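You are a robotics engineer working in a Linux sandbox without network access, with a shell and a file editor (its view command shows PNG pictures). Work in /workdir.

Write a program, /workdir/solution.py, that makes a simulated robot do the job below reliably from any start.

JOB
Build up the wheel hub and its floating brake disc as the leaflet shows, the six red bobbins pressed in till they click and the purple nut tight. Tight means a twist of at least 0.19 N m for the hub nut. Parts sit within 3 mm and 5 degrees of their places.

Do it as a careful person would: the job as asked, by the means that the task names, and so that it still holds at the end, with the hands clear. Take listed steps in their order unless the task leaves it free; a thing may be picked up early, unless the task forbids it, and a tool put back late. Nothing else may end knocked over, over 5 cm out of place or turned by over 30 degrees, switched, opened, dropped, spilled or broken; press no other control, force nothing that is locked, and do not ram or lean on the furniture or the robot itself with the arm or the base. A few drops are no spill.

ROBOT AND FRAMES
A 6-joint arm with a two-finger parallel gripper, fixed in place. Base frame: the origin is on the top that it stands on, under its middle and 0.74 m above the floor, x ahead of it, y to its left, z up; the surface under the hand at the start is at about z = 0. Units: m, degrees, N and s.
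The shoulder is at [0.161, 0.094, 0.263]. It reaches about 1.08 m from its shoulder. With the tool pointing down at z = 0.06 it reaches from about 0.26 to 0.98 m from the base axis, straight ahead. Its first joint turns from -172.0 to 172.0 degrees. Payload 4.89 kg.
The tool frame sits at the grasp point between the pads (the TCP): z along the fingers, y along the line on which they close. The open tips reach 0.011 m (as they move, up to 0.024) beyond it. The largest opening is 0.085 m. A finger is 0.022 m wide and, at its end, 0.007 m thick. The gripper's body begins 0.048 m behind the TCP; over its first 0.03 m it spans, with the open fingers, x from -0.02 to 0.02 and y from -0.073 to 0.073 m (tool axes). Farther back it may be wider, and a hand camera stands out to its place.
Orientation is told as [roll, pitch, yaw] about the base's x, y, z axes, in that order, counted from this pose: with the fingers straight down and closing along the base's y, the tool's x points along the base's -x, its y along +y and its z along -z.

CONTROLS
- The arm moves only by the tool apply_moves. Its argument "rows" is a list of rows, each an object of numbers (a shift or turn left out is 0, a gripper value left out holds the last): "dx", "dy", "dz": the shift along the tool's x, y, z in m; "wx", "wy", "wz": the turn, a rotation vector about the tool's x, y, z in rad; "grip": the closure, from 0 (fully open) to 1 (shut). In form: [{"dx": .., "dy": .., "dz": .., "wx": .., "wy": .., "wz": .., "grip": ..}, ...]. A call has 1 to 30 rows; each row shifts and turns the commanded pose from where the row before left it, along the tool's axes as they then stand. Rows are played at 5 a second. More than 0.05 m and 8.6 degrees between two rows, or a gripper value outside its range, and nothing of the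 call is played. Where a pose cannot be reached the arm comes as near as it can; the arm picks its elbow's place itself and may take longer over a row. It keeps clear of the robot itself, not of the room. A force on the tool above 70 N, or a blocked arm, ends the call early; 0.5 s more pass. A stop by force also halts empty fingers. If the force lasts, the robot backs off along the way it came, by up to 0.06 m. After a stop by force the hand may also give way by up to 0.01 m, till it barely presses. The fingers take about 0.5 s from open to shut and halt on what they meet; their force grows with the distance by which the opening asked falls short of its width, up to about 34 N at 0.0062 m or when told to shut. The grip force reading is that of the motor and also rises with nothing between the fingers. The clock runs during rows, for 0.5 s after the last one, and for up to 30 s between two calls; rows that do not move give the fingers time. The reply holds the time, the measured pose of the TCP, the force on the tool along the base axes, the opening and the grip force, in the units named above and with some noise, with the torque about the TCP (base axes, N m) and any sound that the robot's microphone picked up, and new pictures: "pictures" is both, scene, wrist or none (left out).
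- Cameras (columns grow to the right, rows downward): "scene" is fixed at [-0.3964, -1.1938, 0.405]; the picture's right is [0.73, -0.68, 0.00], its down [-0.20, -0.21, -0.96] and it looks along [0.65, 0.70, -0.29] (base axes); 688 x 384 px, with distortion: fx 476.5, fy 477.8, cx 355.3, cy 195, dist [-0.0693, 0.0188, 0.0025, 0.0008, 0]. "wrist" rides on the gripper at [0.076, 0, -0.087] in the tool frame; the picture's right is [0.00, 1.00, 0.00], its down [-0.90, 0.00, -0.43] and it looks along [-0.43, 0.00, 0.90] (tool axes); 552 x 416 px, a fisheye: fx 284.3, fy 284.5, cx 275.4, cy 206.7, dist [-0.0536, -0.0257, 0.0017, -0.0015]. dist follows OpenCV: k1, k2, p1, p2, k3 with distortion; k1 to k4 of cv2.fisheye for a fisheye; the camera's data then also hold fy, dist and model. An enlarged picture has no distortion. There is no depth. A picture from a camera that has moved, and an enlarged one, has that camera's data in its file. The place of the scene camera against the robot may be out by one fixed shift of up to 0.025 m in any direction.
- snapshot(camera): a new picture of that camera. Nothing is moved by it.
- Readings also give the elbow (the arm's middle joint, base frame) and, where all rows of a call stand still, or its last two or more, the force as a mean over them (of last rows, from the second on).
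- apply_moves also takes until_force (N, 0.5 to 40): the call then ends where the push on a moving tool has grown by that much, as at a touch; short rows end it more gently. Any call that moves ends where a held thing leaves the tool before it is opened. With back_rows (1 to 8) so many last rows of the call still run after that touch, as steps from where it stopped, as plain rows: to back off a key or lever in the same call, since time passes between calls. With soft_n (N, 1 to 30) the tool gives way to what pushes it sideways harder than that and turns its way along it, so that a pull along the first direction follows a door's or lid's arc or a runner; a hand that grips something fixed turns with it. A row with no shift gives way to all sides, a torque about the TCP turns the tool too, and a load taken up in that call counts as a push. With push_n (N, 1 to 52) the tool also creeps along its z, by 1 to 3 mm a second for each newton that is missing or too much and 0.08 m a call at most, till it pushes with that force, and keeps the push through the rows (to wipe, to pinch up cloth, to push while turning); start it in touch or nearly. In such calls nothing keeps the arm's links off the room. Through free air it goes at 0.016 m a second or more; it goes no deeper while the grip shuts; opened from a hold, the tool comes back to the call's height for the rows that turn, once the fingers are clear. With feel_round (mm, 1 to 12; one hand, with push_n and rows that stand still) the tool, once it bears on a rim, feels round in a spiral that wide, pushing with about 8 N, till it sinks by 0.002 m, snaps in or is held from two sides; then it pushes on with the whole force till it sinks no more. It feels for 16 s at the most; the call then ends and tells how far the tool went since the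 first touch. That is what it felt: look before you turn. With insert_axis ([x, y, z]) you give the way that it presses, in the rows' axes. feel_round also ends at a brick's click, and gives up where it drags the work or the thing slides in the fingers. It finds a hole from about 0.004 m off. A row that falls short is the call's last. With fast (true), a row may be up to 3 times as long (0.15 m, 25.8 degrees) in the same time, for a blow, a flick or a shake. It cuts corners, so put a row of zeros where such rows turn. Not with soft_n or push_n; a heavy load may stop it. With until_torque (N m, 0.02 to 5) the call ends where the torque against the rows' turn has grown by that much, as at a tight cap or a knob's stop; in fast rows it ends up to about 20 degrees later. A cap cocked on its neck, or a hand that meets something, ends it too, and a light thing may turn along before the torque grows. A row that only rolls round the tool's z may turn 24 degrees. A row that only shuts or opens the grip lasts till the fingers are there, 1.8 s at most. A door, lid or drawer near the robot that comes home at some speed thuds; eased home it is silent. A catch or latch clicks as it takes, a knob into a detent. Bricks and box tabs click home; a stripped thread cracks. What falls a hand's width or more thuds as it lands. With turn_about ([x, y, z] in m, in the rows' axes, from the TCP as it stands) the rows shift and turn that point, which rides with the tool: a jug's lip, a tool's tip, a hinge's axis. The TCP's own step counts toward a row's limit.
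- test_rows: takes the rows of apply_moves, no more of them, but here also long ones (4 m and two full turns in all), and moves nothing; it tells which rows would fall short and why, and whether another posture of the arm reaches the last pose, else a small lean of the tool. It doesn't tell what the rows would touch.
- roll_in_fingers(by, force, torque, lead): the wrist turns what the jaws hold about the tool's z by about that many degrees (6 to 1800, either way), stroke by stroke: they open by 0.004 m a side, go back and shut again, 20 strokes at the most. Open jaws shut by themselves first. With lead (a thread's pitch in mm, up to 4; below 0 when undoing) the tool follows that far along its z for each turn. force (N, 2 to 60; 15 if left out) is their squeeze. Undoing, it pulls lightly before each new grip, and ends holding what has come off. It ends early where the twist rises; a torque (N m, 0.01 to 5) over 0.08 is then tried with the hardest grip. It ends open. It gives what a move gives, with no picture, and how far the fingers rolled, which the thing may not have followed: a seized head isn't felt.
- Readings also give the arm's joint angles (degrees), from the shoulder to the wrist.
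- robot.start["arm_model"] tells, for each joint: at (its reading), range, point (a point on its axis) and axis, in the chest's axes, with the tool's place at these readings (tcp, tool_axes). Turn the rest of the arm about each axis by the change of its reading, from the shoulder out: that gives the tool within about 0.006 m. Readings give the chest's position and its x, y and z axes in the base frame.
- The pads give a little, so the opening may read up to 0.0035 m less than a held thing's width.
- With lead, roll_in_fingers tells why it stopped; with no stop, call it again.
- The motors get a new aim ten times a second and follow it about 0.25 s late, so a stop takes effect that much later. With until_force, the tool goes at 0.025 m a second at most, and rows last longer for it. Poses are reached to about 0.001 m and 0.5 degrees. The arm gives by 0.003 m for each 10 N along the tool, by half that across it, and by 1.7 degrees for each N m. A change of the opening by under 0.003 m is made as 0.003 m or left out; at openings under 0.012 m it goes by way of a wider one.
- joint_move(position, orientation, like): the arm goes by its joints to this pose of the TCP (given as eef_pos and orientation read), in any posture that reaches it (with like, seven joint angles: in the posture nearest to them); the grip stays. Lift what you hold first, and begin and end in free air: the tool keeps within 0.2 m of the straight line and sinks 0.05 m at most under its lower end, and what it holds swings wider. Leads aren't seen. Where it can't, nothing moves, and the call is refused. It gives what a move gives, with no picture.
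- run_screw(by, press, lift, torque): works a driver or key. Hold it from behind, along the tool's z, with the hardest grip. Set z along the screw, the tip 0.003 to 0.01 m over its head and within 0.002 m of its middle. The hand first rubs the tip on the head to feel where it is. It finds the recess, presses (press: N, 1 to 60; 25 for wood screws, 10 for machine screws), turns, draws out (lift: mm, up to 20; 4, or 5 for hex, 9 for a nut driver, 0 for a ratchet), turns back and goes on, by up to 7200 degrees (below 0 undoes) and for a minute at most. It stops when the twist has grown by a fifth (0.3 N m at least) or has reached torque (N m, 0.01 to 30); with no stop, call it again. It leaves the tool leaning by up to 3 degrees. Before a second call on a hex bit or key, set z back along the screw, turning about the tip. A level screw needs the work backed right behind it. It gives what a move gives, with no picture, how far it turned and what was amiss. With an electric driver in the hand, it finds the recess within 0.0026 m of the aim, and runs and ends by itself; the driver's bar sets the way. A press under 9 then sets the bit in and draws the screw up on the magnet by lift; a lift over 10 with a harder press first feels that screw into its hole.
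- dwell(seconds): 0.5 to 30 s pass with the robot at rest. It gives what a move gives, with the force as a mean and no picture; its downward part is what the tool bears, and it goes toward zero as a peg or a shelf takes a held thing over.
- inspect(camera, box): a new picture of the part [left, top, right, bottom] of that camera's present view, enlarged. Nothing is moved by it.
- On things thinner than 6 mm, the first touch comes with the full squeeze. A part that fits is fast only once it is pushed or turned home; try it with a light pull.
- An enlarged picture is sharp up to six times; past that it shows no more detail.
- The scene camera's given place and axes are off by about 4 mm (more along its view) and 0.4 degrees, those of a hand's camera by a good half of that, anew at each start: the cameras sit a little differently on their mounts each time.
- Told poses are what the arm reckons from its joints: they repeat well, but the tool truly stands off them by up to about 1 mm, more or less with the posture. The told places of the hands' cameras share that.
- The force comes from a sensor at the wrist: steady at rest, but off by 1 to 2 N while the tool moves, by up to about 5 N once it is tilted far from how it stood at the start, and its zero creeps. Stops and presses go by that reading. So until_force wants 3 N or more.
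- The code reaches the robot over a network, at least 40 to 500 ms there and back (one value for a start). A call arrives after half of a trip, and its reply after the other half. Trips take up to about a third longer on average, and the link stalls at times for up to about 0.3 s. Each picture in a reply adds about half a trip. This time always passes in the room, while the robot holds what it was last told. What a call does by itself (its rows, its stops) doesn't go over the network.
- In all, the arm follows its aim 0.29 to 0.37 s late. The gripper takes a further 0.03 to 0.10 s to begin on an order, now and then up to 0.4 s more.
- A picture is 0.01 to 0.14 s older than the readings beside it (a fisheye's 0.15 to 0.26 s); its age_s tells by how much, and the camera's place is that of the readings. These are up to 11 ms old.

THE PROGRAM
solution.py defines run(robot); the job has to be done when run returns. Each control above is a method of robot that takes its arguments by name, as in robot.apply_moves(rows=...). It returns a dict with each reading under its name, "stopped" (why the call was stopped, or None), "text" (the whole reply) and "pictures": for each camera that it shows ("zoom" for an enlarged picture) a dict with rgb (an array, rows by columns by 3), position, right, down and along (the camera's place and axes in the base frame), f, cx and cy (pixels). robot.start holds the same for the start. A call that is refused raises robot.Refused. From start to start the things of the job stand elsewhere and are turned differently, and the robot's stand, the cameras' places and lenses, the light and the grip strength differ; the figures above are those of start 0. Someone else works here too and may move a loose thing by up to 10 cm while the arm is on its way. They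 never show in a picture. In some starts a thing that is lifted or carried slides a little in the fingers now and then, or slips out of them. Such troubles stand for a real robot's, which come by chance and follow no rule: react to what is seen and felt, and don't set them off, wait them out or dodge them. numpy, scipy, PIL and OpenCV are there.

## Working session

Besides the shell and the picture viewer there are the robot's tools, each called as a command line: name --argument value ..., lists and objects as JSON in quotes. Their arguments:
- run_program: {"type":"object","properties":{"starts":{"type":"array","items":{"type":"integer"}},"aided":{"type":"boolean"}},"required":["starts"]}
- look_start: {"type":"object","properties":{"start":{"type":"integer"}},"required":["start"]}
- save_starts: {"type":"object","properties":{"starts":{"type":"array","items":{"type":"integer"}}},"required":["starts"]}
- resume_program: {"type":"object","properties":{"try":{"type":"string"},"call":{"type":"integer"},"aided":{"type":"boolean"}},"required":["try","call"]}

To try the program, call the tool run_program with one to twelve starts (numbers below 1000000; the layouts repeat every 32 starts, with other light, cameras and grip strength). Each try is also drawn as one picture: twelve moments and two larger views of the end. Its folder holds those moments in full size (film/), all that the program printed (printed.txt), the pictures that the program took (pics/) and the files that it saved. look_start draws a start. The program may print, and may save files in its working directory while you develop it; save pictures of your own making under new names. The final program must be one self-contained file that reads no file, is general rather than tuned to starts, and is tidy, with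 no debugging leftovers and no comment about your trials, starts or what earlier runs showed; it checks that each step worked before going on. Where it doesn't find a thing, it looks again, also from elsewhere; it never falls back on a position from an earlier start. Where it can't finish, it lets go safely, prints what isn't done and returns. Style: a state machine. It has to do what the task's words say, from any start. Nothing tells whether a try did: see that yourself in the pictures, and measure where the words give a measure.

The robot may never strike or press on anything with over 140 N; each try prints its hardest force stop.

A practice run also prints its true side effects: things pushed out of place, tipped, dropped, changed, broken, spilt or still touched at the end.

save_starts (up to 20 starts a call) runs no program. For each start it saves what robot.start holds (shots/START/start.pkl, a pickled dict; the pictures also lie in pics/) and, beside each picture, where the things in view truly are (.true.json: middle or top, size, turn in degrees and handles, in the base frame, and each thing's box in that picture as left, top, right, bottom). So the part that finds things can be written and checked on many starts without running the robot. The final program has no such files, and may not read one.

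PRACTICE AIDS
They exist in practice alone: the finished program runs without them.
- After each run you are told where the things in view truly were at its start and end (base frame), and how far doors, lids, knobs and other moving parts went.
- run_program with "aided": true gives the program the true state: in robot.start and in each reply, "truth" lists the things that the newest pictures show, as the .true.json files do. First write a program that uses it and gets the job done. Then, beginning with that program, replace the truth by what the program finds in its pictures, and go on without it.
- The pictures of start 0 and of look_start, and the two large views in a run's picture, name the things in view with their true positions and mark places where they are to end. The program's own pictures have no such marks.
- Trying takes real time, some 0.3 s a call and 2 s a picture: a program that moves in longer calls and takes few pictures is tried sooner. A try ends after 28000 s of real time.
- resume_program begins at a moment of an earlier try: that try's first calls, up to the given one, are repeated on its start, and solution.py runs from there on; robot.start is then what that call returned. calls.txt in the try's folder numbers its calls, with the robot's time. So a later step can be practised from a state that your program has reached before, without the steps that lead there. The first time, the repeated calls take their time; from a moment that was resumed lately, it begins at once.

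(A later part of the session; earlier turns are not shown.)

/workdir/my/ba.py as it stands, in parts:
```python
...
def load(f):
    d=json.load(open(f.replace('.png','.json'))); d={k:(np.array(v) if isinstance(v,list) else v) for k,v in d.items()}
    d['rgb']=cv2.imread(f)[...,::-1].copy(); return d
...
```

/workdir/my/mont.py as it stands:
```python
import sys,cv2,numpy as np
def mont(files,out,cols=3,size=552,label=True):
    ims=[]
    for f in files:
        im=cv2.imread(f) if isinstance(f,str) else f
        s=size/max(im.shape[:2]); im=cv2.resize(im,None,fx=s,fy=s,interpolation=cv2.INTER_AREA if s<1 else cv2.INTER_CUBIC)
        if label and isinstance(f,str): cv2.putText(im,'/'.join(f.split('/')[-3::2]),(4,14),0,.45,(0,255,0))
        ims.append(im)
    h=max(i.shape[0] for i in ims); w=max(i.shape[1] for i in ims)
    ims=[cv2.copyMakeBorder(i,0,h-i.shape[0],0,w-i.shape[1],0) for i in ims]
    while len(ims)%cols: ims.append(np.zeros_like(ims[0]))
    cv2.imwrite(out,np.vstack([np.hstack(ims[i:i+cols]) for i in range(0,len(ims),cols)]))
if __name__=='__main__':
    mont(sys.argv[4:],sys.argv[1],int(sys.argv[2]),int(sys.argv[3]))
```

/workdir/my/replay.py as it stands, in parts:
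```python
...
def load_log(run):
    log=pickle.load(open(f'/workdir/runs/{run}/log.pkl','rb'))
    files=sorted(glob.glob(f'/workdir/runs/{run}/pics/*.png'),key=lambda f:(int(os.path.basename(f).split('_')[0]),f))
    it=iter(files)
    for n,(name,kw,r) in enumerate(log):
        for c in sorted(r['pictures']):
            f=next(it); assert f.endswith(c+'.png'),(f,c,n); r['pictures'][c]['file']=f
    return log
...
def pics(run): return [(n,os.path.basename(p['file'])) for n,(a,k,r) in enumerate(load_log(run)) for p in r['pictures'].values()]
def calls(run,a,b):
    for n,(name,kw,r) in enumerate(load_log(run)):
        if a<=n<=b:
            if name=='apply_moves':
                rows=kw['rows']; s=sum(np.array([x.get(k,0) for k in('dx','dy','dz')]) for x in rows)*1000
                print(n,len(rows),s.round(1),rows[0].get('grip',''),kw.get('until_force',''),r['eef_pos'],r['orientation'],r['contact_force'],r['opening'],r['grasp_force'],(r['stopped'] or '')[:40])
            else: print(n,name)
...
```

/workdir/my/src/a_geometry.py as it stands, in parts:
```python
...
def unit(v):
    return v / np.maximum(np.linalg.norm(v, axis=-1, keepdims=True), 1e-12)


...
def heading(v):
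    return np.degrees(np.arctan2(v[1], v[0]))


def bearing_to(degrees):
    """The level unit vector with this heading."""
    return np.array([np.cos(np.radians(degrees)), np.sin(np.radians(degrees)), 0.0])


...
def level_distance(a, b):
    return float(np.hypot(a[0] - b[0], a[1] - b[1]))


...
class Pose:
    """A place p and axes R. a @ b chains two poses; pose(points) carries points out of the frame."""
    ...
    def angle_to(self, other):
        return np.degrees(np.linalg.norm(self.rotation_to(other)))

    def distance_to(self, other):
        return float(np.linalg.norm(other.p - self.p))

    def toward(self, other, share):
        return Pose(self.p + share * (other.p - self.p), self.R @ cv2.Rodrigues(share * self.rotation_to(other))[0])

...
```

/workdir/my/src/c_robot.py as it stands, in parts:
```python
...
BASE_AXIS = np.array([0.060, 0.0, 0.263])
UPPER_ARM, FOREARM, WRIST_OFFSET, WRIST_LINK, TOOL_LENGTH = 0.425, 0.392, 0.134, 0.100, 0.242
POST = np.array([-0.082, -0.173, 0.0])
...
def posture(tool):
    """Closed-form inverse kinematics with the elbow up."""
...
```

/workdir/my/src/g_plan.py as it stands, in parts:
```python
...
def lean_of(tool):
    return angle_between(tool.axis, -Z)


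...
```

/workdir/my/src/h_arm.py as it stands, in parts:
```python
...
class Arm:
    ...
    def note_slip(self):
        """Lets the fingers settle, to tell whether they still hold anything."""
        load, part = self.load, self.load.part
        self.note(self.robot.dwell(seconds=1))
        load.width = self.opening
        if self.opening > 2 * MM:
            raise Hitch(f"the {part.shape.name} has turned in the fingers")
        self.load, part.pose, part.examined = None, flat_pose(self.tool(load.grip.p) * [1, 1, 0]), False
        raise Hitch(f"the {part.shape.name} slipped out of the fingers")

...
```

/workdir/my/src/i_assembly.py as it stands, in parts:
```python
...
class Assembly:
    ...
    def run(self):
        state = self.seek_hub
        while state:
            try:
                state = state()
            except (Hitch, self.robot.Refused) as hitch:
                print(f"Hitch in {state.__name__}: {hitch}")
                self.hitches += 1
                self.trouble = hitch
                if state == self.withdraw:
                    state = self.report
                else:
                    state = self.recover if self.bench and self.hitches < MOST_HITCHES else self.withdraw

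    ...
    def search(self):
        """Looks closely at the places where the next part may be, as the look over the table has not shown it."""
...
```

```bash
cd /workdir && cat > my/reach2.py <<'E'
from dev import *
data=pickle.load(open('my/reach.pkl','rb'))
def seg(a,b,n=15): return np.linspace(a,b,n)
def feats(tool):
    wrist = tool.p - TOOL_LENGTH * tool.axis
    out = level_distance(wrist, BASE_AXIS)
    swivel = heading(wrist - BASE_AXIS) - np.degrees(np.arcsin(min(1,WRIST_OFFSET / out)))
    ahead, side = bearing_to(swivel), bearing_to(swivel + 90)
    back = unit(np.cross(side, tool.axis))
    knuckle = wrist + WRIST_LINK * back - WRIST_OFFSET * side
    x, z = (knuckle - BASE_AXIS) @ ahead, knuckle[2] - BASE_AXIS[2]
    cosine = (x * x + z * z - UPPER_ARM ** 2 - FOREARM ** 2) / (2 * UPPER_ARM * FOREARM)
    bend = np.arccos(np.clip(cosine, -1, 1))
    sh = np.arctan2(x, z) - np.arctan2(FOREARM * np.sin(bend), UPPER_ARM + FOREARM * np.cos(bend))
    elbow = BASE_AXIS + UPPER_ARM * (np.sin(sh) * ahead + np.cos(sh) * Z)
    upper=seg(BASE_AXIS+.138*side,elbow+.138*side); fore=seg(elbow,knuckle)
    hand=seg(wrist,tool.p)
    D=lambda A,B:np.linalg.norm(A[:,None]-B[None],axis=2).min()
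    P=lambda A:np.hypot(*(A-POST)[:,:2].T).min()
    cam=tool(np.array([[.076,0,-.087],[.076,0,-.11]]))
    return dict(sw=swivel,sh=np.degrees(sh),bend=np.degrees(bend),up_post=P(upper)*1000,elb_post=P(seg(elbow,elbow+.138*side))*1000,fore_post=P(fore)*1000,hand_up=D(hand,upper)*1000,cam_up=D(cam,upper)*1000,hand_fore=D(hand,fore)*1000,cam_fore=D(cam,fore)*1000,lean=lean_of(tool),strain=posture(tool).strain)
if __name__=='__main__':
    seen=set(); rows=[]
    ok=[feats(Pose(d[5],d[6])) for d in data if d[7]=='ok']
    for k in ok[0]: print(k,np.percentile([f[k] for f in ok],[0,.2,1,5,50,95,100]).round(1))
    for d in data:
        if d[7]=='ok': continue
        m=re.search(r"short by ([\d.]+) m and ([\d.]+) deg",d[8]); a,b=Pose(d[3],d[4]),Pose(d[5],d[6])
        far,ang=a.distance_to(b),a.angle_to(b)
        s=1-(float(m[1])/far if far>0.02 else float(m[2])/max(ang,1e-3))
        f=feats(a.toward(b,max(s,0))); key=(d[0],round(f['sw']/4),round(f['sh']/4),round(f['bend']/4))
        if key in seen: continue
        seen.add(key); g=feats(b); print(d[0][5:16],d[1],f's={s:.2f}',' '.join(f'{k}={v:.0f}' for k,v in f.items() if k!='strain'),'| end up_post',round(g['up_post']))
E
python3 my/reach2.py | cut -c1-210 | head -110
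```

```text
sw [-130.2 -116.3 -104.3  -96.1  -38.5   75.4  110.5]
sh [-63.8 -56.2 -45.2 -28.7  17.2  60.1  83.2]
bend [ 14.8  28.3  35.8  49.1 122.9 147.  157.5]
up_post [111.2 133.  170.4 200.8 334.4 361.6 361.8]
elb_post [ 87.2  95.8 108.4 143.4 249.7 466.3 605.8]
fore_post [ 87.2  95.8 106.7 135.9 233.4 455.3 615.5]
hand_up [107.4 133.2 174.8 257.5 418.2 487.5 492. ]
cam_up [116.7 147.9 196.  253.2 428.7 566.2 602. ]
hand_fore [139.8 142.1 155.9 163.2 167.2 167.2 167.2]
cam_fore [ 77.1  86.4 127.3 159.9 212.6 275.6 293.4]
lean [ 0.   0.   0.   0.1  3.3 20.  64.8]
strain [0.  0.  0.  0.  0.  0.4 1. ]
015_start1/ 5 s=0.74 sw=-44 sh=-54 bend=140 up_post=362 elb_post=426 fore_post=223 hand_up=136 cam_up=163 hand_fore=167 cam_fore=242 lean=5 | end up_post 361
015_start1/ 11 s=0.92 sw=-45 sh=-55 bend=142 up_post=361 elb_post=432 fore_post=223 hand_up=145 cam_up=199 hand_fore=167 cam_fore=272 lean=5 | end up_post 361
016_start1/ 5 s=0.74 sw=-44 sh=-54 bend=140 up_post=362 elb_post=426 fore_post=223 hand_up=136 cam_up=163 hand_fore=167 cam_fore=242 lean=5 | end up_post 361
016_start1/ 11 s=0.92 sw=-45 sh=-55 bend=142 up_post=361 elb_post=432 fore_post=223 hand_up=145 cam_up=199 hand_fore=167 cam_fore=272 lean=5 | end up_post 361
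017_start1/ 5 s=0.74 sw=-44 sh=-54 bend=140 up_post=362 elb_post=426 fore_post=223 hand_up=136 cam_up=163 hand_fore=167 cam_fore=242 lean=5 | end up_post 361
017_start1/ 11 s=0.92 sw=-45 sh=-55 bend=142 up_post=361 elb_post=432 fore_post=223 hand_up=145 cam_up=199 hand_fore=167 cam_fore=272 lean=5 | end up_post 361
017_start1/ 347 s=0.62 sw=-87 sh=-45 bend=148 up_post=333 elb_post=488 fore_post=172 hand_up=132 cam_up=128 hand_fore=167 cam_fore=240 lean=22 | end up_post 361
017_start1/ 353 s=0.28 sw=-86 sh=-45 bend=147 up_post=334 elb_post=489 fore_post=174 hand_up=120 cam_up=114 hand_fore=167 cam_fore=228 lean=21 | end up_post 361
017_start1/ 356 s=0.30 sw=-86 sh=-48 bend=149 up_post=334 elb_post=504 fore_post=181 hand_up=144 cam_up=159 hand_fore=167 cam_fore=261 lean=20 | end up_post 361
017_start1/ 359 s=0.71 sw=-79 sh=-54 bend=143 up_post=341 elb_post=517 fore_post=196 hand_up=112 cam_up=151 hand_fore=167 cam_fore=246 lean=18 | end up_post 362
017_start1/ 645 s=0.99 sw=-45 sh=-58 bend=143 up_post=361 elb_post=445 fore_post=223 hand_up=125 cam_up=174 hand_fore=167 cam_fore=264 lean=5 | end up_post 361
018_start1/ 5 s=0.74 sw=-44 sh=-55 bend=140 up_post=362 elb_post=427 fore_post=223 hand_up=136 cam_up=162 hand_fore=167 cam_fore=242 lean=5 | end up_post 361
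018_start1/ 11 s=0.92 sw=-45 sh=-55 bend=142 up_post=361 elb_post=433 fore_post=223 hand_up=145 cam_up=199 hand_fore=167 cam_fore=271 lean=5 | end up_post 361
018_start11 8 s=0.61 sw=65 sh=-16 bend=132 up_post=127 elb_post=98 fore_post=113 hand_up=343 cam_up=316 hand_fore=167 cam_fore=242 lean=4 | end up_post 80
018_start11 11 s=0.95 sw=70 sh=-16 bend=132 up_post=114 elb_post=94 fore_post=119 hand_up=340 cam_up=343 hand_fore=167 cam_fore=258 lean=5 | end up_post 109
018_start11 14 s=0.29 sw=72 sh=-15 bend=131 up_post=112 elb_post=98 fore_post=128 hand_up=336 cam_up=373 hand_fore=167 cam_fore=268 lean=6 | end up_post 63
018_start11 135 s=0.06 sw=81 sh=-12 bend=142 up_post=105 elb_post=102 fore_post=154 hand_up=293 cam_up=326 hand_fore=164 cam_fore=258 lean=16 | end up_post 12
018_start5/ 5 s=0.75 sw=-46 sh=-55 bend=141 up_post=361 elb_post=433 fore_post=223 hand_up=135 cam_up=160 hand_fore=167 cam_fore=242 lean=5 | end up_post 361
018_start5/ 8 s=0.74 sw=-45 sh=-54 bend=141 up_post=361 elb_post=427 fore_post=223 hand_up=144 cam_up=181 hand_fore=167 cam_fore=258 lean=5 | end up_post 361
018_start5/ 190 s=0.98 sw=-44 sh=-55 bend=143 up_post=362 elb_post=429 fore_post=223 hand_up=146 cam_up=202 hand_fore=167 cam_fore=274 lean=6 | end up_post 361
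018_start5/ 252 s=0.94 sw=-40 sh=-55 bend=143 up_post=362 elb_post=413 fore_post=224 hand_up=144 cam_up=190 hand_fore=167 cam_fore=268 lean=5 | end up_post 361
018_start5/ 255 s=0.89 sw=-36 sh=-53 bend=142 up_post=361 elb_post=396 fore_post=224 hand_up=145 cam_up=181 hand_fore=167 cam_fore=261 lean=5 | end up_post 361
020_start5/ 3 s=0.83 sw=-43 sh=-58 bend=142 up_post=362 elb_post=437 fore_post=224 hand_up=120 cam_up=151 hand_fore=167 cam_fore=247 lean=5 | end up_post 361
021_start3/ 5 s=0.67 sw=-64 sh=-55 bend=142 up_post=354 elb_post=488 fore_post=210 hand_up=146 cam_up=202 hand_fore=167 cam_fore=272 lean=5 | end up_post 350
021_start3/ 8 s=0.93 sw=-70 sh=-58 bend=143 up_post=350 elb_post=512 fore_post=210 hand_up=141 cam_up=211 hand_fore=167 cam_fore=280 lean=5 | end up_post 349
021_start6/ 497 s=0.64 sw=-64 sh=-51 bend=147 up_post=354 elb_post=468 fore_post=206 hand_up=117 cam_up=105 hand_fore=167 cam_fore=221 lean=12 | end up_post 304
021_start6/ 500 s=0.73 sw=-73 sh=-50 bend=144 up_post=347 elb_post=489 fore_post=195 hand_up=103 cam_up=101 hand_fore=167 cam_fore=195 lean=14 | end up_post 314
021_start6/ 508 s=0.03 sw=-94 sh=-45 bend=138 up_post=324 elb_post=501 fore_post=159 hand_up=133 cam_up=171 hand_fore=165 cam_fore=144 lean=19 | end up_post 361
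021_start8/ 160 s=0.54 sw=-27 sh=-49 bend=152 up_post=357 elb_post=349 fore_post=219 hand_up=163 cam_up=161 hand_fore=167 cam_fore=255 lean=6 | end up_post 360
021_start8/ 166 s=0.01 sw=-22 sh=-56 bend=144 up_post=352 elb_post=357 fore_post=214 hand_up=141 cam_up=160 hand_fore=167 cam_fore=251 lean=2 | end up_post 356
021_start8/ 169 s=0.47 sw=-41 sh=-54 bend=154 up_post=362 elb_post=416 fore_post=224 hand_up=175 cam_up=101 hand_fore=167 cam_fore=188 lean=10 | end up_post 360
021_start8/ 170 s=0.82 sw=-12 sh=-58 bend=154 up_post=337 elb_post=324 fore_post=199 hand_up=178 cam_up=103 hand_fore=167 cam_fore=187 lean=15 | end up_post 339
023_start19 5 s=0.87 sw=-65 sh=-55 bend=141 up_post=353 elb_post=489 fore_post=209 hand_up=127 cam_up=143 hand_fore=167 cam_fore=228 lean=5 | end up_post 351
023_start19 8 s=0.90 sw=-64 sh=-54 bend=141 up_post=354 elb_post=480 fore_post=209 hand_up=138 cam_up=164 hand_fore=167 cam_fore=247 lean=5 | end up_post 353
023_start25 5 s=0.51 sw=0 sh=-55 bend=140 up_post=310 elb_post=266 fore_post=172 hand_up=138 cam_up=173 hand_fore=167 cam_fore=251 lean=5 | end up_post 335
023_start25 11 s=0.75 sw=-4 sh=-56 bend=142 up_post=321 elb_post=288 fore_post=183 hand_up=142 cam_up=202 hand_fore=167 cam_fore=273 lean=5 | end up_post 330
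023_start25 14 s=0.89 sw=-8 sh=-58 bend=143 up_post=330 elb_post=312 fore_post=192 hand_up=139 cam_up=211 hand_fore=167 cam_fore=280 lean=6 | end up_post 333
023_start25 21 s=0.55 sw=36 sh=-21 bend=132 up_post=205 elb_post=86 fore_post=86 hand_up=327 cam_up=388 hand_fore=167 cam_fore=282 lean=5 | end up_post 179
023_start25 165 s=0.99 sw=57 sh=-17 bend=145 up_post=153 elb_post=101 fore_post=104 hand_up=279 cam_up=344 hand_fore=167 cam_fore=272 lean=2 | end up_post 150
023_start26 5 s=0.73 sw=-45 sh=-55 bend=140 up_post=361 elb_post=432 fore_post=223 hand_up=135 cam_up=161 hand_fore=167 cam_fore=241 lean=5 | end up_post 360
023_start26 11 s=0.89 sw=-46 sh=-55 bend=142 up_post=361 elb_post=435 fore_post=223 hand_up=145 cam_up=198 hand_fore=167 cam_fore=271 lean=5 | end up_post 361
023_start26 249 s=0.93 sw=-45 sh=-60 bend=143 up_post=361 elb_post=451 fore_post=223 hand_up=114 cam_up=151 hand_fore=167 cam_fore=253 lean=5 | end up_post 361
023_start3/ 5 s=0.69 sw=-64 sh=-55 bend=142 up_post=354 elb_post=488 fore_post=210 hand_up=145 cam_up=202 hand_fore=167 cam_fore=273 lean=5 | end up_post 350
023_start3/ 15 s=0.82 sw=-80 sh=-49 bend=138 up_post=341 elb_post=495 fore_post=185 hand_up=96 cam_up=131 hand_fore=167 cam_fore=188 lean=18 | end up_post 334
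023_start3/ 18 s=0.66 sw=-63 sh=-47 bend=137 up_post=354 elb_post=448 fore_post=205 hand_up=101 cam_up=135 hand_fore=167 cam_fore=184 lean=19 | end up_post 341
023_start3/ 20 s=0.86 sw=-70 sh=-47 bend=137 up_post=349 elb_post=467 fore_post=195 hand_up=104 cam_up=137 hand_fore=167 cam_fore=181 lean=19 | end up_post 341
023_start3/ 21 s=0.80 sw=-43 sh=-48 bend=139 up_post=362 elb_post=397 fore_post=224 hand_up=134 cam_up=165 hand_fore=167 cam_fore=236 lean=14 | end up_post 360
023_start3/ 24 s=0.54 sw=-59 sh=-47 bend=137 up_post=357 elb_post=437 fore_post=212 hand_up=114 cam_up=144 hand_fore=167 cam_fore=171 lean=17 | end up_post 352
023_start3/ 27 s=0.56 sw=-54 sh=-45 bend=137 up_post=359 elb_post=420 fore_post=217 hand_up=125 cam_up=155 hand_fore=166 cam_fore=160 lean=17 | end up_post 355
023_start3/ 33 s=0.01 sw=-52 sh=-46 bend=138 up_post=360 elb_post=415 fore_post=219 hand_up=136 cam_up=172 hand_fore=166 cam_fore=145 lean=17 | end up_post 354
026_start14 8 s=0.65 sw=65 sh=-16 bend=132 up_post=126 elb_post=96 fore_post=112 hand_up=343 cam_up=312 hand_fore=167 cam_fore=239 lean=4 | end up_post 83
026_start14 11 s=0.97 sw=70 sh=-16 bend=131 up_post=115 elb_post=95 fore_post=120 hand_up=342 cam_up=342 hand_fore=167 cam_fore=256 lean=5 | end up_post 112
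026_start24 5 s=0.62 sw=69 sh=-16 bend=118 up_post=115 elb_post=93 fore_post=117 hand_up=360 cam_up=329 hand_fore=167 cam_fore=164 lean=4 | end up_post 100
026_start24 20 s=0.18 sw=70 sh=-16 bend=118 up_post=115 elb_post=96 fore_post=121 hand_up=382 cam_up=331 hand_fore=167 cam_fore=187 lean=1 | end up_post 28
026_start24 23 s=0.18 sw=75 sh=-14 bend=117 up_post=110 elb_post=101 fore_post=136 hand_up=384 cam_up=333 hand_fore=167 cam_fore=186 lean=1 | end up_post 85
026_start24 29 s=0.18 sw=75 sh=-14 bend=117 up_post=110 elb_post=101 fore_post=138 hand_up=385 cam_up=334 hand_fore=167 cam_fore=189 lean=1 | end up_post 93
026_start24 121 s=0.75 sw=101 sh=-6 bend=139 up_post=108 elb_post=108 fore_post=200 hand_up=344 cam_up=325 hand_fore=167 cam_fore=253 lean=3 | end up_post 70
026_start24 124 s=0.80 sw=103 sh=-5 bend=138 up_post=109 elb_post=109 fore_post=204 hand_up=351 cam_up=350 hand_fore=167 cam_fore=262 lean=2 | end up_post 80
026_start24 127 s=0.85 sw=105 sh=-4 bend=137 up_post=111 elb_post=111 fore_post=208 hand_up=357 cam_up=376 hand_fore=167 cam_fore=269 lean=2 | end up_post 90
026_start24 130 s=0.72 sw=98 sh=-6 bend=140 up_post=107 elb_post=107 fore_post=195 hand_up=338 cam_up=302 hand_fore=167 cam_fore=243 lean=3 | end up_post 61
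026_start24 133 s=0.92 sw=107 sh=-3 bend=136 up_post=112 elb_post=112 fore_post=212 hand_up=362 cam_up=402 hand_fore=167 cam_fore=274 lean=2 | end up_post 101
026_start24 176 s=0.38 sw=76 sh=-14 bend=128 up_post=110 elb_post=101 fore_post=139 hand_up=322 cam_up=295 hand_fore=167 cam_fore=153 lean=10 | end up_post 59
026_start24 179 s=0.48 sw=87 sh=-11 bend=131 up_post=103 elb_post=102 fore_post=167 hand_up=365 cam_up=347 hand_fore=167 cam_fore=249 lean=5 | end up_post 43
026_start24 185 s=0.83 sw=75 sh=-14 bend=127 up_post=110 elb_post=100 fore_post=136 hand_up=316 cam_up=286 hand_fore=167 cam_fore=158 lean=11 | end up_post 94
026_start24 191 s=0.95 sw=79 sh=-13 bend=127 up_post=109 elb_post=103 fore_post=147 hand_up=363 cam_up=359 hand_fore=167 cam_fore=257 lean=1 | end up_post 100
026_start24 218 s=0.70 sw=102 sh=-5 bend=135 up_post=108 elb_post=108 fore_post=202 hand_up=364 cam_up=379 hand_fore=167 cam_fore=270 lean=0 | end up_post 80
026_start24 221 s=0.62 sw=99 sh=-6 bend=135 up_post=107 elb_post=107 fore_post=197 hand_up=359 cam_up=357 hand_fore=167 cam_fore=264 lean=0 | end up_post 70
026_start24 236 s=0.40 sw=111 sh=-2 bend=134 up_post=114 elb_post=114 fore_post=218 hand_up=366 cam_up=427 hand_fore=167 cam_fore=271 lean=5 | end up_post 108
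026_start24 264 s=0.02 sw=107 sh=-3 bend=134 up_post=111 elb_post=111 fore_post=211 hand_up=368 cam_up=436 hand_fore=167 cam_fore=271 lean=2 | end up_post 65
026_start24 302 s=0.57 sw=89 sh=-10 bend=130 up_post=103 elb_post=103 fore_post=173 hand_up=365 cam_up=375 hand_fore=167 cam_fore=264 lean=2 | end up_post 43
026_start24 305 s=0.64 sw=90 sh=-9 bend=129 up_post=103 elb_post=103 fore_post=176 hand_up=366 cam_up=390 hand_fore=167 cam_fore=268 lean=3 | end up_post 35
026_start24 311 s=0.75 sw=79 sh=-13 bend=126 up_post=108 elb_post=103 fore_post=149 hand_up=316 cam_up=297 hand_fore=166 cam_fore=149 lean=15 | end up_post 80
026_start24 317 s=0.79 sw=78 sh=-13 bend=126 up_post=110 elb_post=104 fore_post=146 hand_up=309 cam_up=286 hand_fore=166 cam_fore=156 lean=15 | end up_post 89
026_start24 339 s=0.84 sw=97 sh=-7 bend=137 up_post=107 elb_post=107 fore_post=193 hand_up=354 cam_up=306 hand_fore=167 cam_fore=234 lean=2 | end up_post 63
026_start24 405 s=0.66 sw=74 sh=-14 bend=125 up_post=111 elb_post=100 fore_post=133 hand_up=311 cam_up=302 hand_fore=165 cam_fore=142 lean=17 | end up_post 43
026_start24 408 s=0.93 sw=104 sh=-4 bend=119 up_post=110 elb_post=110 fore_post=206 hand_up=406 cam_up=355 hand_fore=167 cam_fore=221 lean=5 | end up_post 90
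026_start24 411 s=0.92 sw=102 sh=-5 bend=119 up_post=109 elb_post=109 fore_post=202 hand_up=399 cam_up=342 hand_fore=167 cam_fore=203 lean=5 | end up_post 84
026_start24 417 s=0.93 sw=99 sh=-6 bend=120 up_post=107 elb_post=107 fore_post=197 hand_up=392 cam_up=339 hand_fore=167 cam_fore=171 lean=5 | end up_post 82
026_start24 450 s=0.82 sw=94 sh=-9 bend=137 up_post=101 elb_post=101 fore_post=182 hand_up=345 cam_up=280 hand_fore=167 cam_fore=216 lean=1 | end up_post 53
026_start24 498 s=0.15 sw=83 sh=-12 bend=129 up_post=104 elb_post=102 fore_post=159 hand_up=373 cam_up=342 hand_fore=167 cam_fore=240 lean=5 | end up_post 42
026_start24 504 s=0.29 sw=77 sh=-13 bend=130 up_post=109 elb_post=102 fore_post=142 hand_up=364 cam_up=304 hand_fore=167 cam_fore=212 lean=4 | end up_post 40
026_start24 507 s=0.23 sw=73 sh=-15 bend=121 up_post=113 elb_post=99 fore_post=130 hand_up=360 cam_up=357 hand_fore=167 cam_fore=253 lean=5 | end up_post 39
```

```bash
cd /workdir && python3 - <<'E'
import sys; sys.path.insert(0,'my')
from replay import *
calls('026_start12',152,172)
L=load_log('026_start12')
for n in (158,159,160,161,162,163,164): print(n,L[n][0],L[n][2]['text'][:520].replace('\n',' | '))
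print([p for p in pics('026_start12') if 145<p[0]<200])
print(open('runs/026_start12/calls.txt').read().splitlines()[156:166])
E
ls runs/026_start12/film
```

```text
152 inspect
153 test_rows
154 1 [0 0 0] 0.525  [0.2621, -0.2086, 0.1808] [-0.2, -2.5, 120.0] [0.4, -0.4, -0.4] 0.04 0.0 
155 29 [ 48.3  -7.1 105.5]   [0.3193, -0.1979, 0.0742] [0.0, 0.2, -110.4] [-0.3, -0.2, -0.1] 0.04 0.1 
156 inspect
157 14 [-0.2 -0.3 40.6]  5 [0.319, -0.1976, 0.0338] [0.0, 0.2, -110.4] [0.4, -0.1, 0.3] 0.04 0.2 
158 1 [0 0 0] 1.0  [0.319, -0.1975, 0.0338] [-0.1, 0.2, -110.4] [0.5, -1.5, -0.3] 0.0241 30.5 
159 16 [ 11.2  26.5 -37.1]   [0.3503, -0.1977, 0.0688] [-3.8, 0.5, -110.5] [-0.4, -0.4, -5.7] 0.0244 30.9 
160 test_rows
161 9 [  0.2  -5.7 -86.1]   [0.3499, -0.1979, 0.1551] [-3.8, 0.5, -110.5] [-0.2, -0.3, -5.4] 0.0244 30.7 
162 27 [-156.2  -76.8    4.7]   [0.3219, -0.3825, 0.1652] [-4.6, 2.4, -30.9] [1.0, 18.0, 25.5] 0.0183 23.9 
163 dwell
164 3 [0. 0. 0.]  15 [0.322, -0.383, 0.1654] [-4.7, 2.1, -30.8] [1.4, 16.7, 25.4] 0.0183 23.9 
165 test_rows
166 30 [152.  128.3  34. ]   [0.4395, -0.1896, 0.1135] [-4.2, 0.1, -136.4] [-1.3, -2.7, -0.7] 0.0203 21.4 
167 15 [ 60.5 -35.4  15.8]   [0.4766, -0.1275, 0.1021] [-4.4, 0.3, -169.8] [-1.3, -1.4, -0.8] 0.0191 22.2 
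168 8 [-0.1  2.9 43.9]   [0.4763, -0.1276, 0.0574] [-4.4, 0.5, -170.2] [0.3, -1.6, -0.5] 0.0212 21.2 
169 4 [-0.6 -0.2  2. ]   [0.4758, -0.1267, 0.0551] [-3.9, -0.1, -170.3] [1.3, -1.5, -0.6] 0.0212 21.3 
170 12 [-0.6  2.4 25.7]  5 [0.4752, -0.1275, 0.0382] [-4.6, 0.3, -170.2] [-0.7, -1.8, -0.8] 0.0215 20.8 stopped in row 9: the force on the tool 
171 1 [0 0 0] 0.62125  [0.4753, -0.1271, 0.0374] [-3.3, 0.0, -170.2] [-0.1, -1.7, -2.2] 0.0325 0.1 
172 5 [  0.   -1.1 -17.2]   [0.4753, -0.1272, 0.0545] [-3.2, 0.0, -170.2] [-0.6, -0.9, -0.6] 0.0325 0.2 
158 apply_moves time: 312.9 | eef_pos: [0.319, -0.1975, 0.0338] | orientation: [-0.1, 0.2, -110.4] | contact_force: [0.5, -1.5, -0.3] | mean force: [-0.02, 0.12, 1.63] | moment: [0.11, -0.19, 0.06] | opening: 0.0241 | grasp_force: 30.5 | joint angles: [-61.7, 19.3, 0.0, 152.3, 171.4, 89.9, 48.7] | elbow: [0.1329, -0.1208, 0.664] | joints allow a turn about the tool's z of: [120.0, -220.0] | chest position: [0.0, 0.0001, 0.2628] | chest axes: [[1.0, 0.0, 0.0], [0.0, 1.0, 0.0001], [0.0, -0.0001, 1.0]]
159 apply_moves time: 316.8 | eef_pos: [0.3503, -0.1977, 0.0688] | orientation: [-3.8, 0.5, -110.5] | contact_force: [-0.4, -0.4, -5.7] | mean force: [-0.01, -0.59, -5.5] | moment: [-0.08, -0.43, -0.01] | opening: 0.0244 | grasp_force: 30.9 | joint angles: [-55.4, 12.4, 0.0, 145.0, 154.0, 91.8, 55.1] | elbow: [0.118, -0.0711, 0.6782] | joints allow a turn about the tool's z of: [120.0, -230.0] | chest position: [0.0, 0.0001, 0.2628] | chest axes: [[1.0, 0.0, 0.0], [0.0, 1.0, 0.0], [0.0, 0.0, 1.0]]
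160 test_rows every row is in reach
161 apply_moves time: 319.5 | eef_pos: [0.3499, -0.1979, 0.1551] | orientation: [-3.8, 0.5, -110.5] | contact_force: [-0.2, -0.3, -5.4] | moment: [-0.11, -0.4, -0.02] | opening: 0.0244 | grasp_force: 30.7 | joint angles: [-55.4, -3.7, 0.0, 140.3, 133.2, 91.8, 55.1] | elbow: [0.0501, 0.0269, 0.6871] | joints allow a turn about the tool's z of: [120.0, -230.0] | chest position: [0.0, 0.0001, 0.2628] | chest axes: [[1.0, 0.0, 0.0], [0.0, 1.0, 0.0], [0.0, 0.0, 1.0]]
162 apply_moves time: 325.6 | eef_pos: [0.3219, -0.3825, 0.1652] | orientation: [-4.6, 2.4, -30.9] | contact_force: [1.0, 18.0, 25.5] | moment: [0.23, 1.45, -0.61] | opening: 0.0183 | grasp_force: 23.9 | joint angles: [-69.7, 9.4, 0.0, 125.8, 136.2, 95.1, -38.9] | elbow: [0.091, -0.063, 0.682] | joints allow a turn about the tool's z of: [210.0, -130.0] | chest position: [0.0, 0.0002, 0.2628] | chest axes: [[1.0, 0.0, 0.0002], [0.0, 1.0, -0.0004], [-0.0002, 0.0004, 1.0]]
163 dwell time: 327.1 | eef_pos: [0.322, -0.3828, 0.1653] | orientation: [-4.7, 2.2, -30.8] | contact_force: [1.0, 16.9, 25.4] | mean force: [0.94, 17.35, 25.31] | moment: [0.19, 1.38, -0.57] | opening: 0.0183 | grasp_force: 24.3 | joint angles: [-69.7, 9.4, 0.0, 125.9, 136.4, 95.0, -39.0] | elbow: [0.0911, -0.062, 0.6819] | chest position: [0.0, 0.0002, 0.2628] | chest axes: [[1.0, 0.0, 0.0002], [0.0, 1.0, -0.0004], [-0.0002, 0.0004, 1.0]]
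164 apply_moves time: 328.4 | eef_pos: [0.322, -0.383, 0.1654] | orientation: [-4.7, 2.1, -30.8] | contact_force: [1.4, 16.7, 25.4] | mean force: [1.08, 16.73, 25.33] | moment: [0.1, 1.41, -0.55] | opening: 0.0183 | grasp_force: 23.9 | joint angles: [-69.7, 9.3, 0.0, 125.9, 136.6, 95.0, -39.1] | elbow: [0.0911, -0.062, 0.6819] | joints allow a turn about the tool's z of: [210.0, -130.0] | chest position: [0.0, 0.0002, 0.2628] | chest axes: [[1.0, 0.0, 0.0002], [0.0, 1.0, -0.0004], [-0.0002, 0.0004, 1.0]]
[(146, '174_zoom.png'), (149, '178_zoom.png'), (152, '181_zoom.png'), (156, '185_zoom.png'), (178, '210_wrist.png'), (182, '215_wrist.png'), (185, '218_wrist.png'), (188, '221_wrist.png'), (191, '224_wrist.png'), (195, '229_wrist.png'), (199, '233_zoom.png')]
['157 311.7 s apply_moves', '158 312.9 s apply_moves', '159 316.8 s apply_moves', '160 317.1 s test_rows', '161 319.5 s apply_moves', '162 325.6 s apply_moves', '163 327.1 s dwell', '164 328.4 s apply_moves', '165 328.6 s test_rows', '166 335.3 s apply_moves']
00_0s.png
01_29s.png
02_63s.png
03_99s.png
04_133s.png
05_178s.png
06_244s.png
07_312s.png
08_387s.png
09_483s.png
10_640s.png
11_789s.png
```

View /workdir/runs/026_start12/film.png

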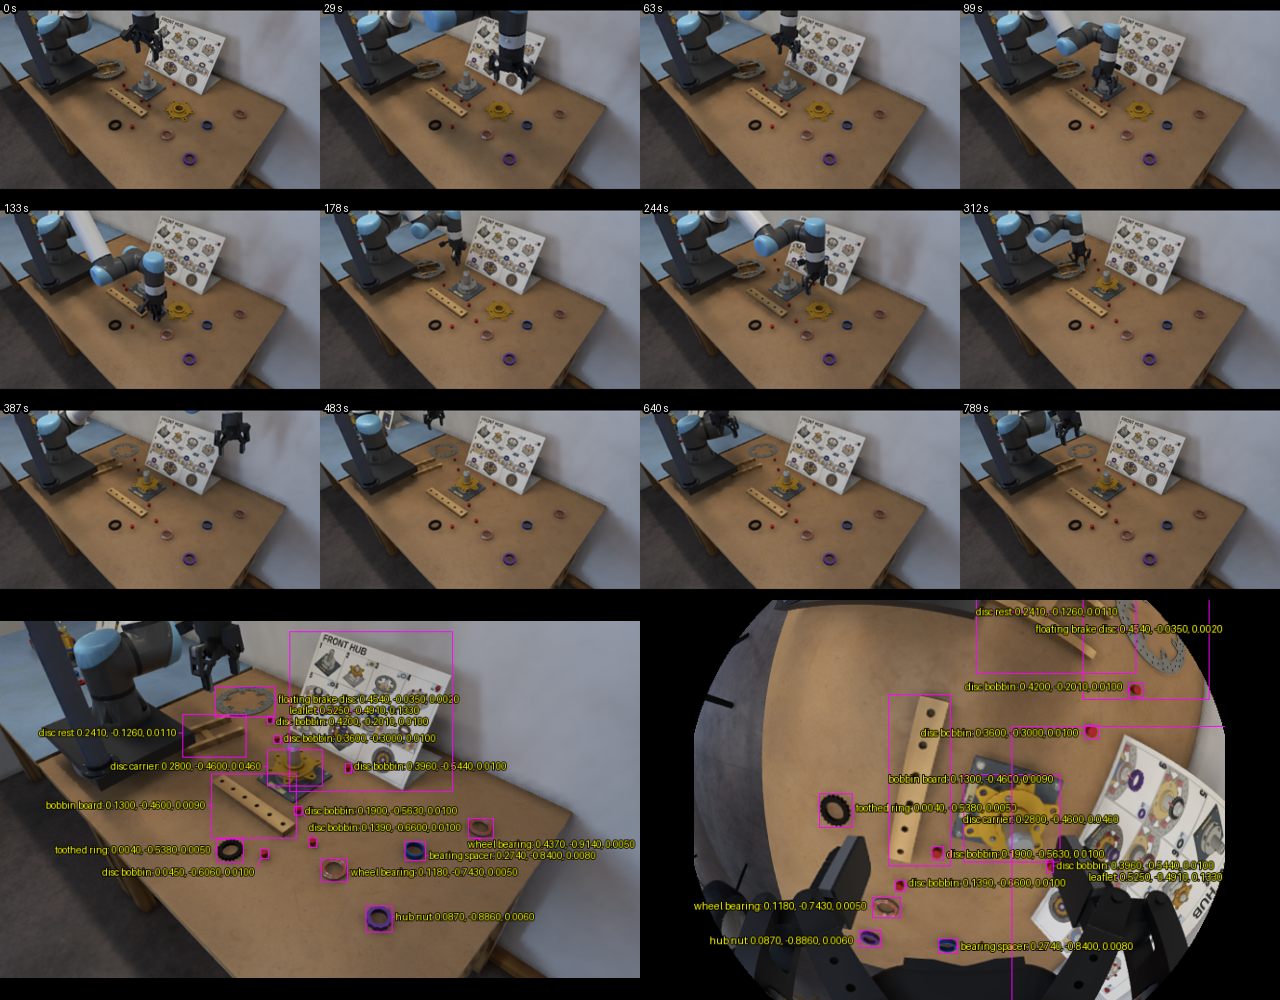

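```bash
cd /workdir && for d in runs/01[5-9]* runs/02[0-6]*; do f=$d/dev.txt; [ -f $f ] || f=$d/printed.txt; if grep -q "Hitch.*slipped\|Hitch.*turned in\|Hitch.*sit well" $f; then echo "== $d: $(grep -c 'Hitch' $f) hitches: $(grep Hitch $f | sed 's/Hitch in //; s/ of the fingers//; s/the //g' | sort | uniq -c | tr -s ' ' | tr '\n' ';')"; grep -E "rec brak|Hitch.*brake|hub \(|left the tool" $f | cut -c1-130 | head -12; fi; done
```

```text
== runs/016_start1: 1 hitches:  1 pick: bobbin slipped out;
   hub (523.7,-56.7,-0.3)y45.1t0.0 mount [ 0.  -0.3  1.6] [-0.02 -0.09 -0.33]
      #105 p=[0.4217, -0.0133, 0.0702] F=[-0.3, -0.1, -0.2] M=[0.0, -0.04, -0.01] stopped in row 9: the held thing left the tool; 
== runs/017_start1: 11 hitches:  2 carry: bobbin does not sit well in fingers; 1 carry: bobbin slipped out; 2 carry: there is no way to put bobbin down; 2 examine: bobbin is not where it was seen; 4 survey: there is no way to look over table;
   hub (523.7,-56.7,-0.3)y45.2t0.0 mount [-0.  -0.3  1.7] [-0.02 -0.1  -0.32]
   rec brak (341.1,106.3,21.9)y15.5t0.2 d=[0.9,-0.0,0.2] a=0.2 s=0.99 err=[0.1,0.3,-0.1]
   rec brak (523.6,-56.8,41.0)y74.9t0.3 d=[0.9,0.3,-3.3] a=0.8 s=0.96 err=[0.6,0.2,0.0]
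      #344 p=[0.272, -0.312, 0.0618] F=[-4.1, -2.0, 1.1] M=[0.11, -0.35, -0.15] stopped in row 7: the held thing left the tool; th
== runs/018_start1: 3 hitches:  1 carry: nut slipped out; 1 pick: carrier is no longer where it was; 1 pick: carrier slipped out;
   hub (523.8,-56.7,0.0)y45.0t0.0 mount [-0.3 -0.3  1.7] [-0.12 -0.03 -0.13]
      #107 p=[0.6689, -0.1334, 0.0657] F=[-0.7, 0.3, -0.1] M=[-0.07, -0.1, -0.02] stopped in row 9: the held thing left the tool; 
   rec brak (340.9,106.3,21.7)y15.2t0.1 d=[-0.4,-1.0,-0.4] a=0.1 s=0.97 err=[-0.1,0.3,-0.3]
   rec brak (523.3,-57.0,40.9)y14.9t0.2 d=[-0.0,0.4,-0.9] a=0.6 s=0.98 err=[0.3,-0.0,-0.1]
      #611 p=[0.6073, -0.2445, 0.1559] F=[1.3, -1.1, -0.4] M=[0.16, 0.15, 0.02] stopped in row 15: the held thing left the tool; t
== runs/018_start5: 7 hitches:  1 carry: brake disc slipped out; 1 choose: no brake disc is to be seen; 5 examine: brake disc is not where it was seen;
   hub (524.2,-56.8,-0.1)y45.0t0.0 mount [ 3.6 -1.8 -2.8] [-0.02 -0.04 -0.17]
   rec brak (323.2,152.9,21.7)y-1.7t0.1 d=[0.4,-0.9,-0.2] a=0.1 s=0.99 err=[1.2,-0.1,-0.3]
      #162 p=[0.5859, 0.0037, 0.154] F=[0.7, 1.1, 0.7] M=[-0.16, 0.08, -0.01] stopped in row 30: the held thing left the tool; the
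Hitch in carry: the brake disc slipped out of the fingers
Hitch in choose: no brake disc is to be seen
   rec brak (471.3,87.4,21.1)y16.6t3.9 d=[0.8,-5.4,-0.9] a=3.9 s=0.24 err=[1.3,-3.4,0.1]
   rec brak (471.4,87.0,21.6)y17.1t2.4 d=[1.0,-5.9,-0.3] a=2.4 s=0.20 err=[1.4,-3.9,0.6]
Hitch in examine: the brake disc is not where it was seen
   rec brak (475.8,76.3,22.6)y27.4t2.2 d=[3.9,-10.9,0.6] a=2.2 s=0.20 err=[5.9,-14.6,1.6]
   rec brak (470.5,90.6,21.0)y13.4t2.6 d=[-1.4,3.4,-0.9] a=2.6 s=0.27 err=[0.5,-0.4,0.0]
Hitch in examine: the brake disc is not where it was seen
   rec brak (471.5,86.8,21.3)y17.4t2.8 d=[1.7,-7.3,-0.7] a=2.8 s=0.24 err=[1.5,-4.1,0.3]
== runs/021_start3: 7 hitches:  1 lower: bobbin slipped out; 6 survey: there is no way to look over table;
   hub (490.0,-92.5,-1.0)y42.9t0.0 mount [ 1.9  6.4 -4.4] [-0.15 -0.28  1.92]
      #91 p=[0.3072, 0.29, 0.0364] F=[-0.2, 2.3, 1.3] M=[-0.15, -0.03, 0.07] stopped in row 3: the held thing left the tool; the c
== runs/021_start6: 3 hitches:  1 carry: bobbin slipped out; 1 carry: brake disc slipped out; 1 carry: there is no way to put bobbin down;
   hub (329.8,-359.1,-0.1)y-0.4t0.0 mount [-0.6  2.1 -2.3] [ 0.15 -0.28  0.55]
      #106 p=[0.4657, 0.0335, 0.0545] F=[-0.9, 1.5, -0.5] M=[-0.08, -0.04, 0.24] stopped in row 11: the held thing left the tool; 
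   rec brak (289.2,-76.8,21.8)y13.0t0.0 d=[0.4,0.6,-0.0] a=0.0 s=1.00 err=[0.2,1.2,-0.2]
      #175 p=[0.3713, -0.3974, 0.1544] F=[0.4, 0.7, -0.1] M=[-0.08, 0.08, 0.02] stopped in row 20: the held thing left the tool; t
Hitch in carry: the brake disc slipped out of the fingers
   rec brak (298.6,-250.4,28.0)y-24.5t16.8 d=[-1.2,-1.3,6.2] a=16.8 s=0.97 err=[-0.5,1.1,-0.1]
   rec brak (298.8,-250.4,28.5)y-24.4t16.8 d=[0.1,-0.0,0.5] a=0.2 s=0.98 err=[-0.4,1.1,0.4]
   rec brak (329.4,-359.0,40.9)y29.5t0.2 d=[0.8,-0.6,-0.2] a=0.2 s=0.97 err=[-0.6,1.0,-0.1]
== runs/021_start8: 1 hitches:  1 carry: brake disc slipped out;
   hub (329.8,-308.7,-0.4)y-0.2t0.0 mount [-2.3 -2.3  4.4] [ 0.02 -0.01  0.36]
   rec brak (233.5,-36.1,21.4)y28.4t0.2 d=[-1.7,-1.4,-0.1] a=0.2 s=0.98 err=[-1.5,0.9,-0.6]
      #182 p=[0.3833, -0.1781, 0.1551] F=[3.3, 0.5, -1.1] M=[0.01, 0.41, 0.21] stopped in row 15: the held thing left the tool; th
Hitch in carry: the brake disc slipped out of the fingers
   rec brak (301.5,-132.5,14.0)y19.1t8.4 d=[-0.4,0.8,-7.6] a=8.4 s=0.99 err=[-0.3,1.3,-0.0]
   rec brak (328.8,-309.0,40.8)y29.5t0.1 d=[0.4,-0.5,0.3] a=0.2 s=0.90 err=[-0.2,1.0,-0.2]
== runs/023_start26: 2 hitches:  2 pick: brake disc slipped out;
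   hub (522.3,-56.9,0.3)y45.0t0.0 mount [ 2.3 -0.7 -1.5] [-0.08 -0.14 -0.1 ]
   rec brak (285.0,116.8,22.0)y7.1t0.3 d=[0.5,-1.3,-0.4] a=0.3 s=0.81 err=[-1.0,-0.2,-0.0]
   rec brak (523.3,-57.1,43.4)y75.3t1.7 d=[0.8,0.0,-2.3] a=1.6 s=0.89 err=[0.3,-0.1,-0.6]
      #212 p=[0.6095, -0.079, 0.1364] F=[-0.3, -0.3, 0.0] M=[0.03, -0.04, 0.02] stopped in row 14: the held thing left the tool; t
Hitch in pick: the brake disc slipped out of the fingers
   rec brak (504.5,-51.4,43.3)y14.6t2.9 d=[-0.4,1.1,2.0] a=2.9 s=0.74 err=[-1.6,-0.4,0.3]
      #246 p=[0.4205, -0.0262, 0.1358] F=[0.2, 0.8, 0.0] M=[-0.12, 0.04, 0.0] stopped in row 14: the held thing left the tool; the
Hitch in pick: the brake disc slipped out of the fingers
   rec brak (525.3,-54.0,43.9)y14.9t2.5 d=[0.1,-1.3,2.6] a=2.5 s=0.81 err=[-1.7,0.0,-0.1]
   rec brak (522.4,-56.6,41.3)y15.0t0.3 d=[0.8,0.1,-1.4] a=0.1 s=0.84 err=[-0.6,0.4,0.3]
== runs/023_start3: 3 hitches:  1 pick: spacer slipped out; 2 survey: arm did not get through (it fell short);
   hub (489.8,-92.4,-0.8)y44.6t0.0 mount [ 1.6  3.9 -4.4] [ 0.09 -0.18  0.23]
   rec brak (303.4,87.9,20.8)y15.4t0.4 d=[-2.5,-1.0,-0.3] a=0.4 s=0.91 err=[1.4,0.9,-1.2]
   rec brak (489.3,-92.3,40.5)y15.1t0.4 d=[1.1,-0.2,-0.3] a=0.5 s=0.86 err=[1.3,-0.3,-0.5]
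      #674 p=[0.7434, -0.2696, 0.06] F=[-0.8, -0.2, -0.1] M=[0.0, -0.14, -0.01] stopped in row 9: the held thing left the tool; th
== runs/026_start12: 7 hitches:  1 approach: there is no way to take brake disc; 1 carry: brake disc has turned in fingers; 5 pick: brake disc slipped out;
   hub (278.8,-461.0,-0.4)y-0.1t0.0 mount [-2.9 -1.4  2.9] [-0.13 -0.09  0.06]
   rec brak (237.4,-168.1,21.4)y9.9t0.1 d=[-0.6,-1.0,-0.2] a=0.1 s=0.99 err=[-0.5,-1.1,-0.6]
Hitch in carry: the brake disc has turned in the fingers
   rec brak (464.5,-41.9,-1.0)y-1.1t0.1 d=[7.7,3.1,-22.6] a=0.1 s=1.00 err=[-0.5,-0.9,-1.0]
   rec brak (464.5,-41.9,-0.6)y-1.1t0.1 d=[-0.0,-0.0,0.4] a=0.1 s=0.99 err=[-0.5,-0.9,-0.6]
      #215 p=[0.5397, -0.0875, 0.0345] F=[-0.6, -0.4, -0.3] M=[0.08, -0.08, 0.0] stopped in row 6: the held thing left the tool; t
Hitch in pick: the brake disc slipped out of the fingers
   rec brak (461.1,-39.7,-0.8)y-1.1t0.1 d=[-1.7,9.3,-22.4] a=0.1 s=1.00 err=[-0.9,-0.7,-0.8]
   rec brak (461.3,-39.8,-0.8)y-1.1t0.2 d=[0.2,-0.2,-0.0] a=0.2 s=0.99 err=[-0.7,-0.8,-0.8]
      #256 p=[0.4602, -0.1276, 0.0524] F=[-0.1, -0.5, 0.2] M=[0.09, 0.01, -0.01] stopped in row 7: the held thing left the tool; t
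Hitch in pick: the brake disc slipped out of the fingers
   rec brak (461.4,-34.2,-0.8)y-1.1t0.1 d=[8.6,2.8,-22.3] a=0.1 s=0.99 err=[-0.6,-1.2,-0.8]
== runs/026_start22: 4 hitches:  2 carry: bobbin slipped out; 1 carry: brake disc does not sit well in fingers; 1 recover: brake disc slipped out;
   hub (329.2,-459.7,0.4)y0.2t0.0 mount [0.3 0.5 0.9] [-0.1  -0.05 -0.01]
   rec brak (323.6,-173.3,21.9)y15.6t0.1 d=[-0.1,-1.0,-0.4] a=0.1 s=0.98 err=[-0.4,-0.3,-0.1]
Hitch in carry: the brake disc does not sit well in the fingers
      #165 p=[0.2945, -0.6178, 0.1549] F=[0.0, -0.2, 0.5] M=[0.04, 0.01, 0.0] stopped in row 25: the held thing left the tool; the
Hitch in recover: the brake disc slipped out of the fingers
   rec brak (321.6,-498.4,39.5)y-14.0t22.9 d=[0.4,-6.7,-1.9] a=22.9 s=0.98 err=[-1.4,-0.2,0.3]
   rec brak (321.6,-498.4,39.3)y-14.0t22.9 d=[-0.1,-0.0,-0.2] a=0.0 s=0.97 err=[-1.4,-0.2,0.1]
   rec brak (329.2,-459.3,41.4)y30.4t0.2 d=[0.4,-0.1,-0.2] a=0.2 s=0.97 err=[-0.7,0.7,0.4]
      #386 p=[0.05, -0.5247, 0.1592] F=[0.6, 0.5, 0.2] M=[-0.03, 0.08, -0.03] stopped in row 6: the held thing left the tool; the 
      #517 p=[0.1329, -0.6477, 0.1108] F=[-0.4, 0.0, 0.7] M=[0.01, -0.07, -0.02] stopped in row 11: the held thing left the tool; 
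== runs/026_start7: 4 hitches:  2 carry: bearing slipped out; 1 carry: nut slipped out; 1 pick: bearing slipped out;
   hub (329.9,-409.8,-0.1)y0.1t0.0 mount [ 1.7 -0.7  0. ] [-0.07  0.02  0.01]
   rec brak (292.6,-122.1,21.2)y14.5t0.2 d=[-0.6,-0.2,-0.7] a=0.2 s=0.99 err=[-0.4,0.9,-0.8]
   rec brak (329.7,-409.2,40.6)y30.2t0.1 d=[0.5,-0.2,-0.8] a=0.7 s=0.96 err=[-0.3,0.8,-0.4]
      #442 p=[0.3037, -0.535, 0.1529] F=[-0.4, -0.9, -0.2] M=[0.13, -0.04, 0.02] stopped in row 17: the held thing left the tool; 
      #478 p=[0.2889, -0.5956, 0.0578] F=[-1.1, -0.6, -0.2] M=[0.1, -0.11, 0.02] stopped in row 7: the held thing left the tool; t
      #515 p=[0.2885, -0.5956, 0.15] F=[0.6, -0.2, -0.3] M=[0.03, 0.13, 0.03] stopped in row 6: the held thing left the tool; the 
      #652 p=[0.396, -0.7668, 0.1561] F=[0.4, -0.6, 0.4] M=[0.12, 0.08, 0.01] stopped in row 8: the held thing left the tool; the 
```

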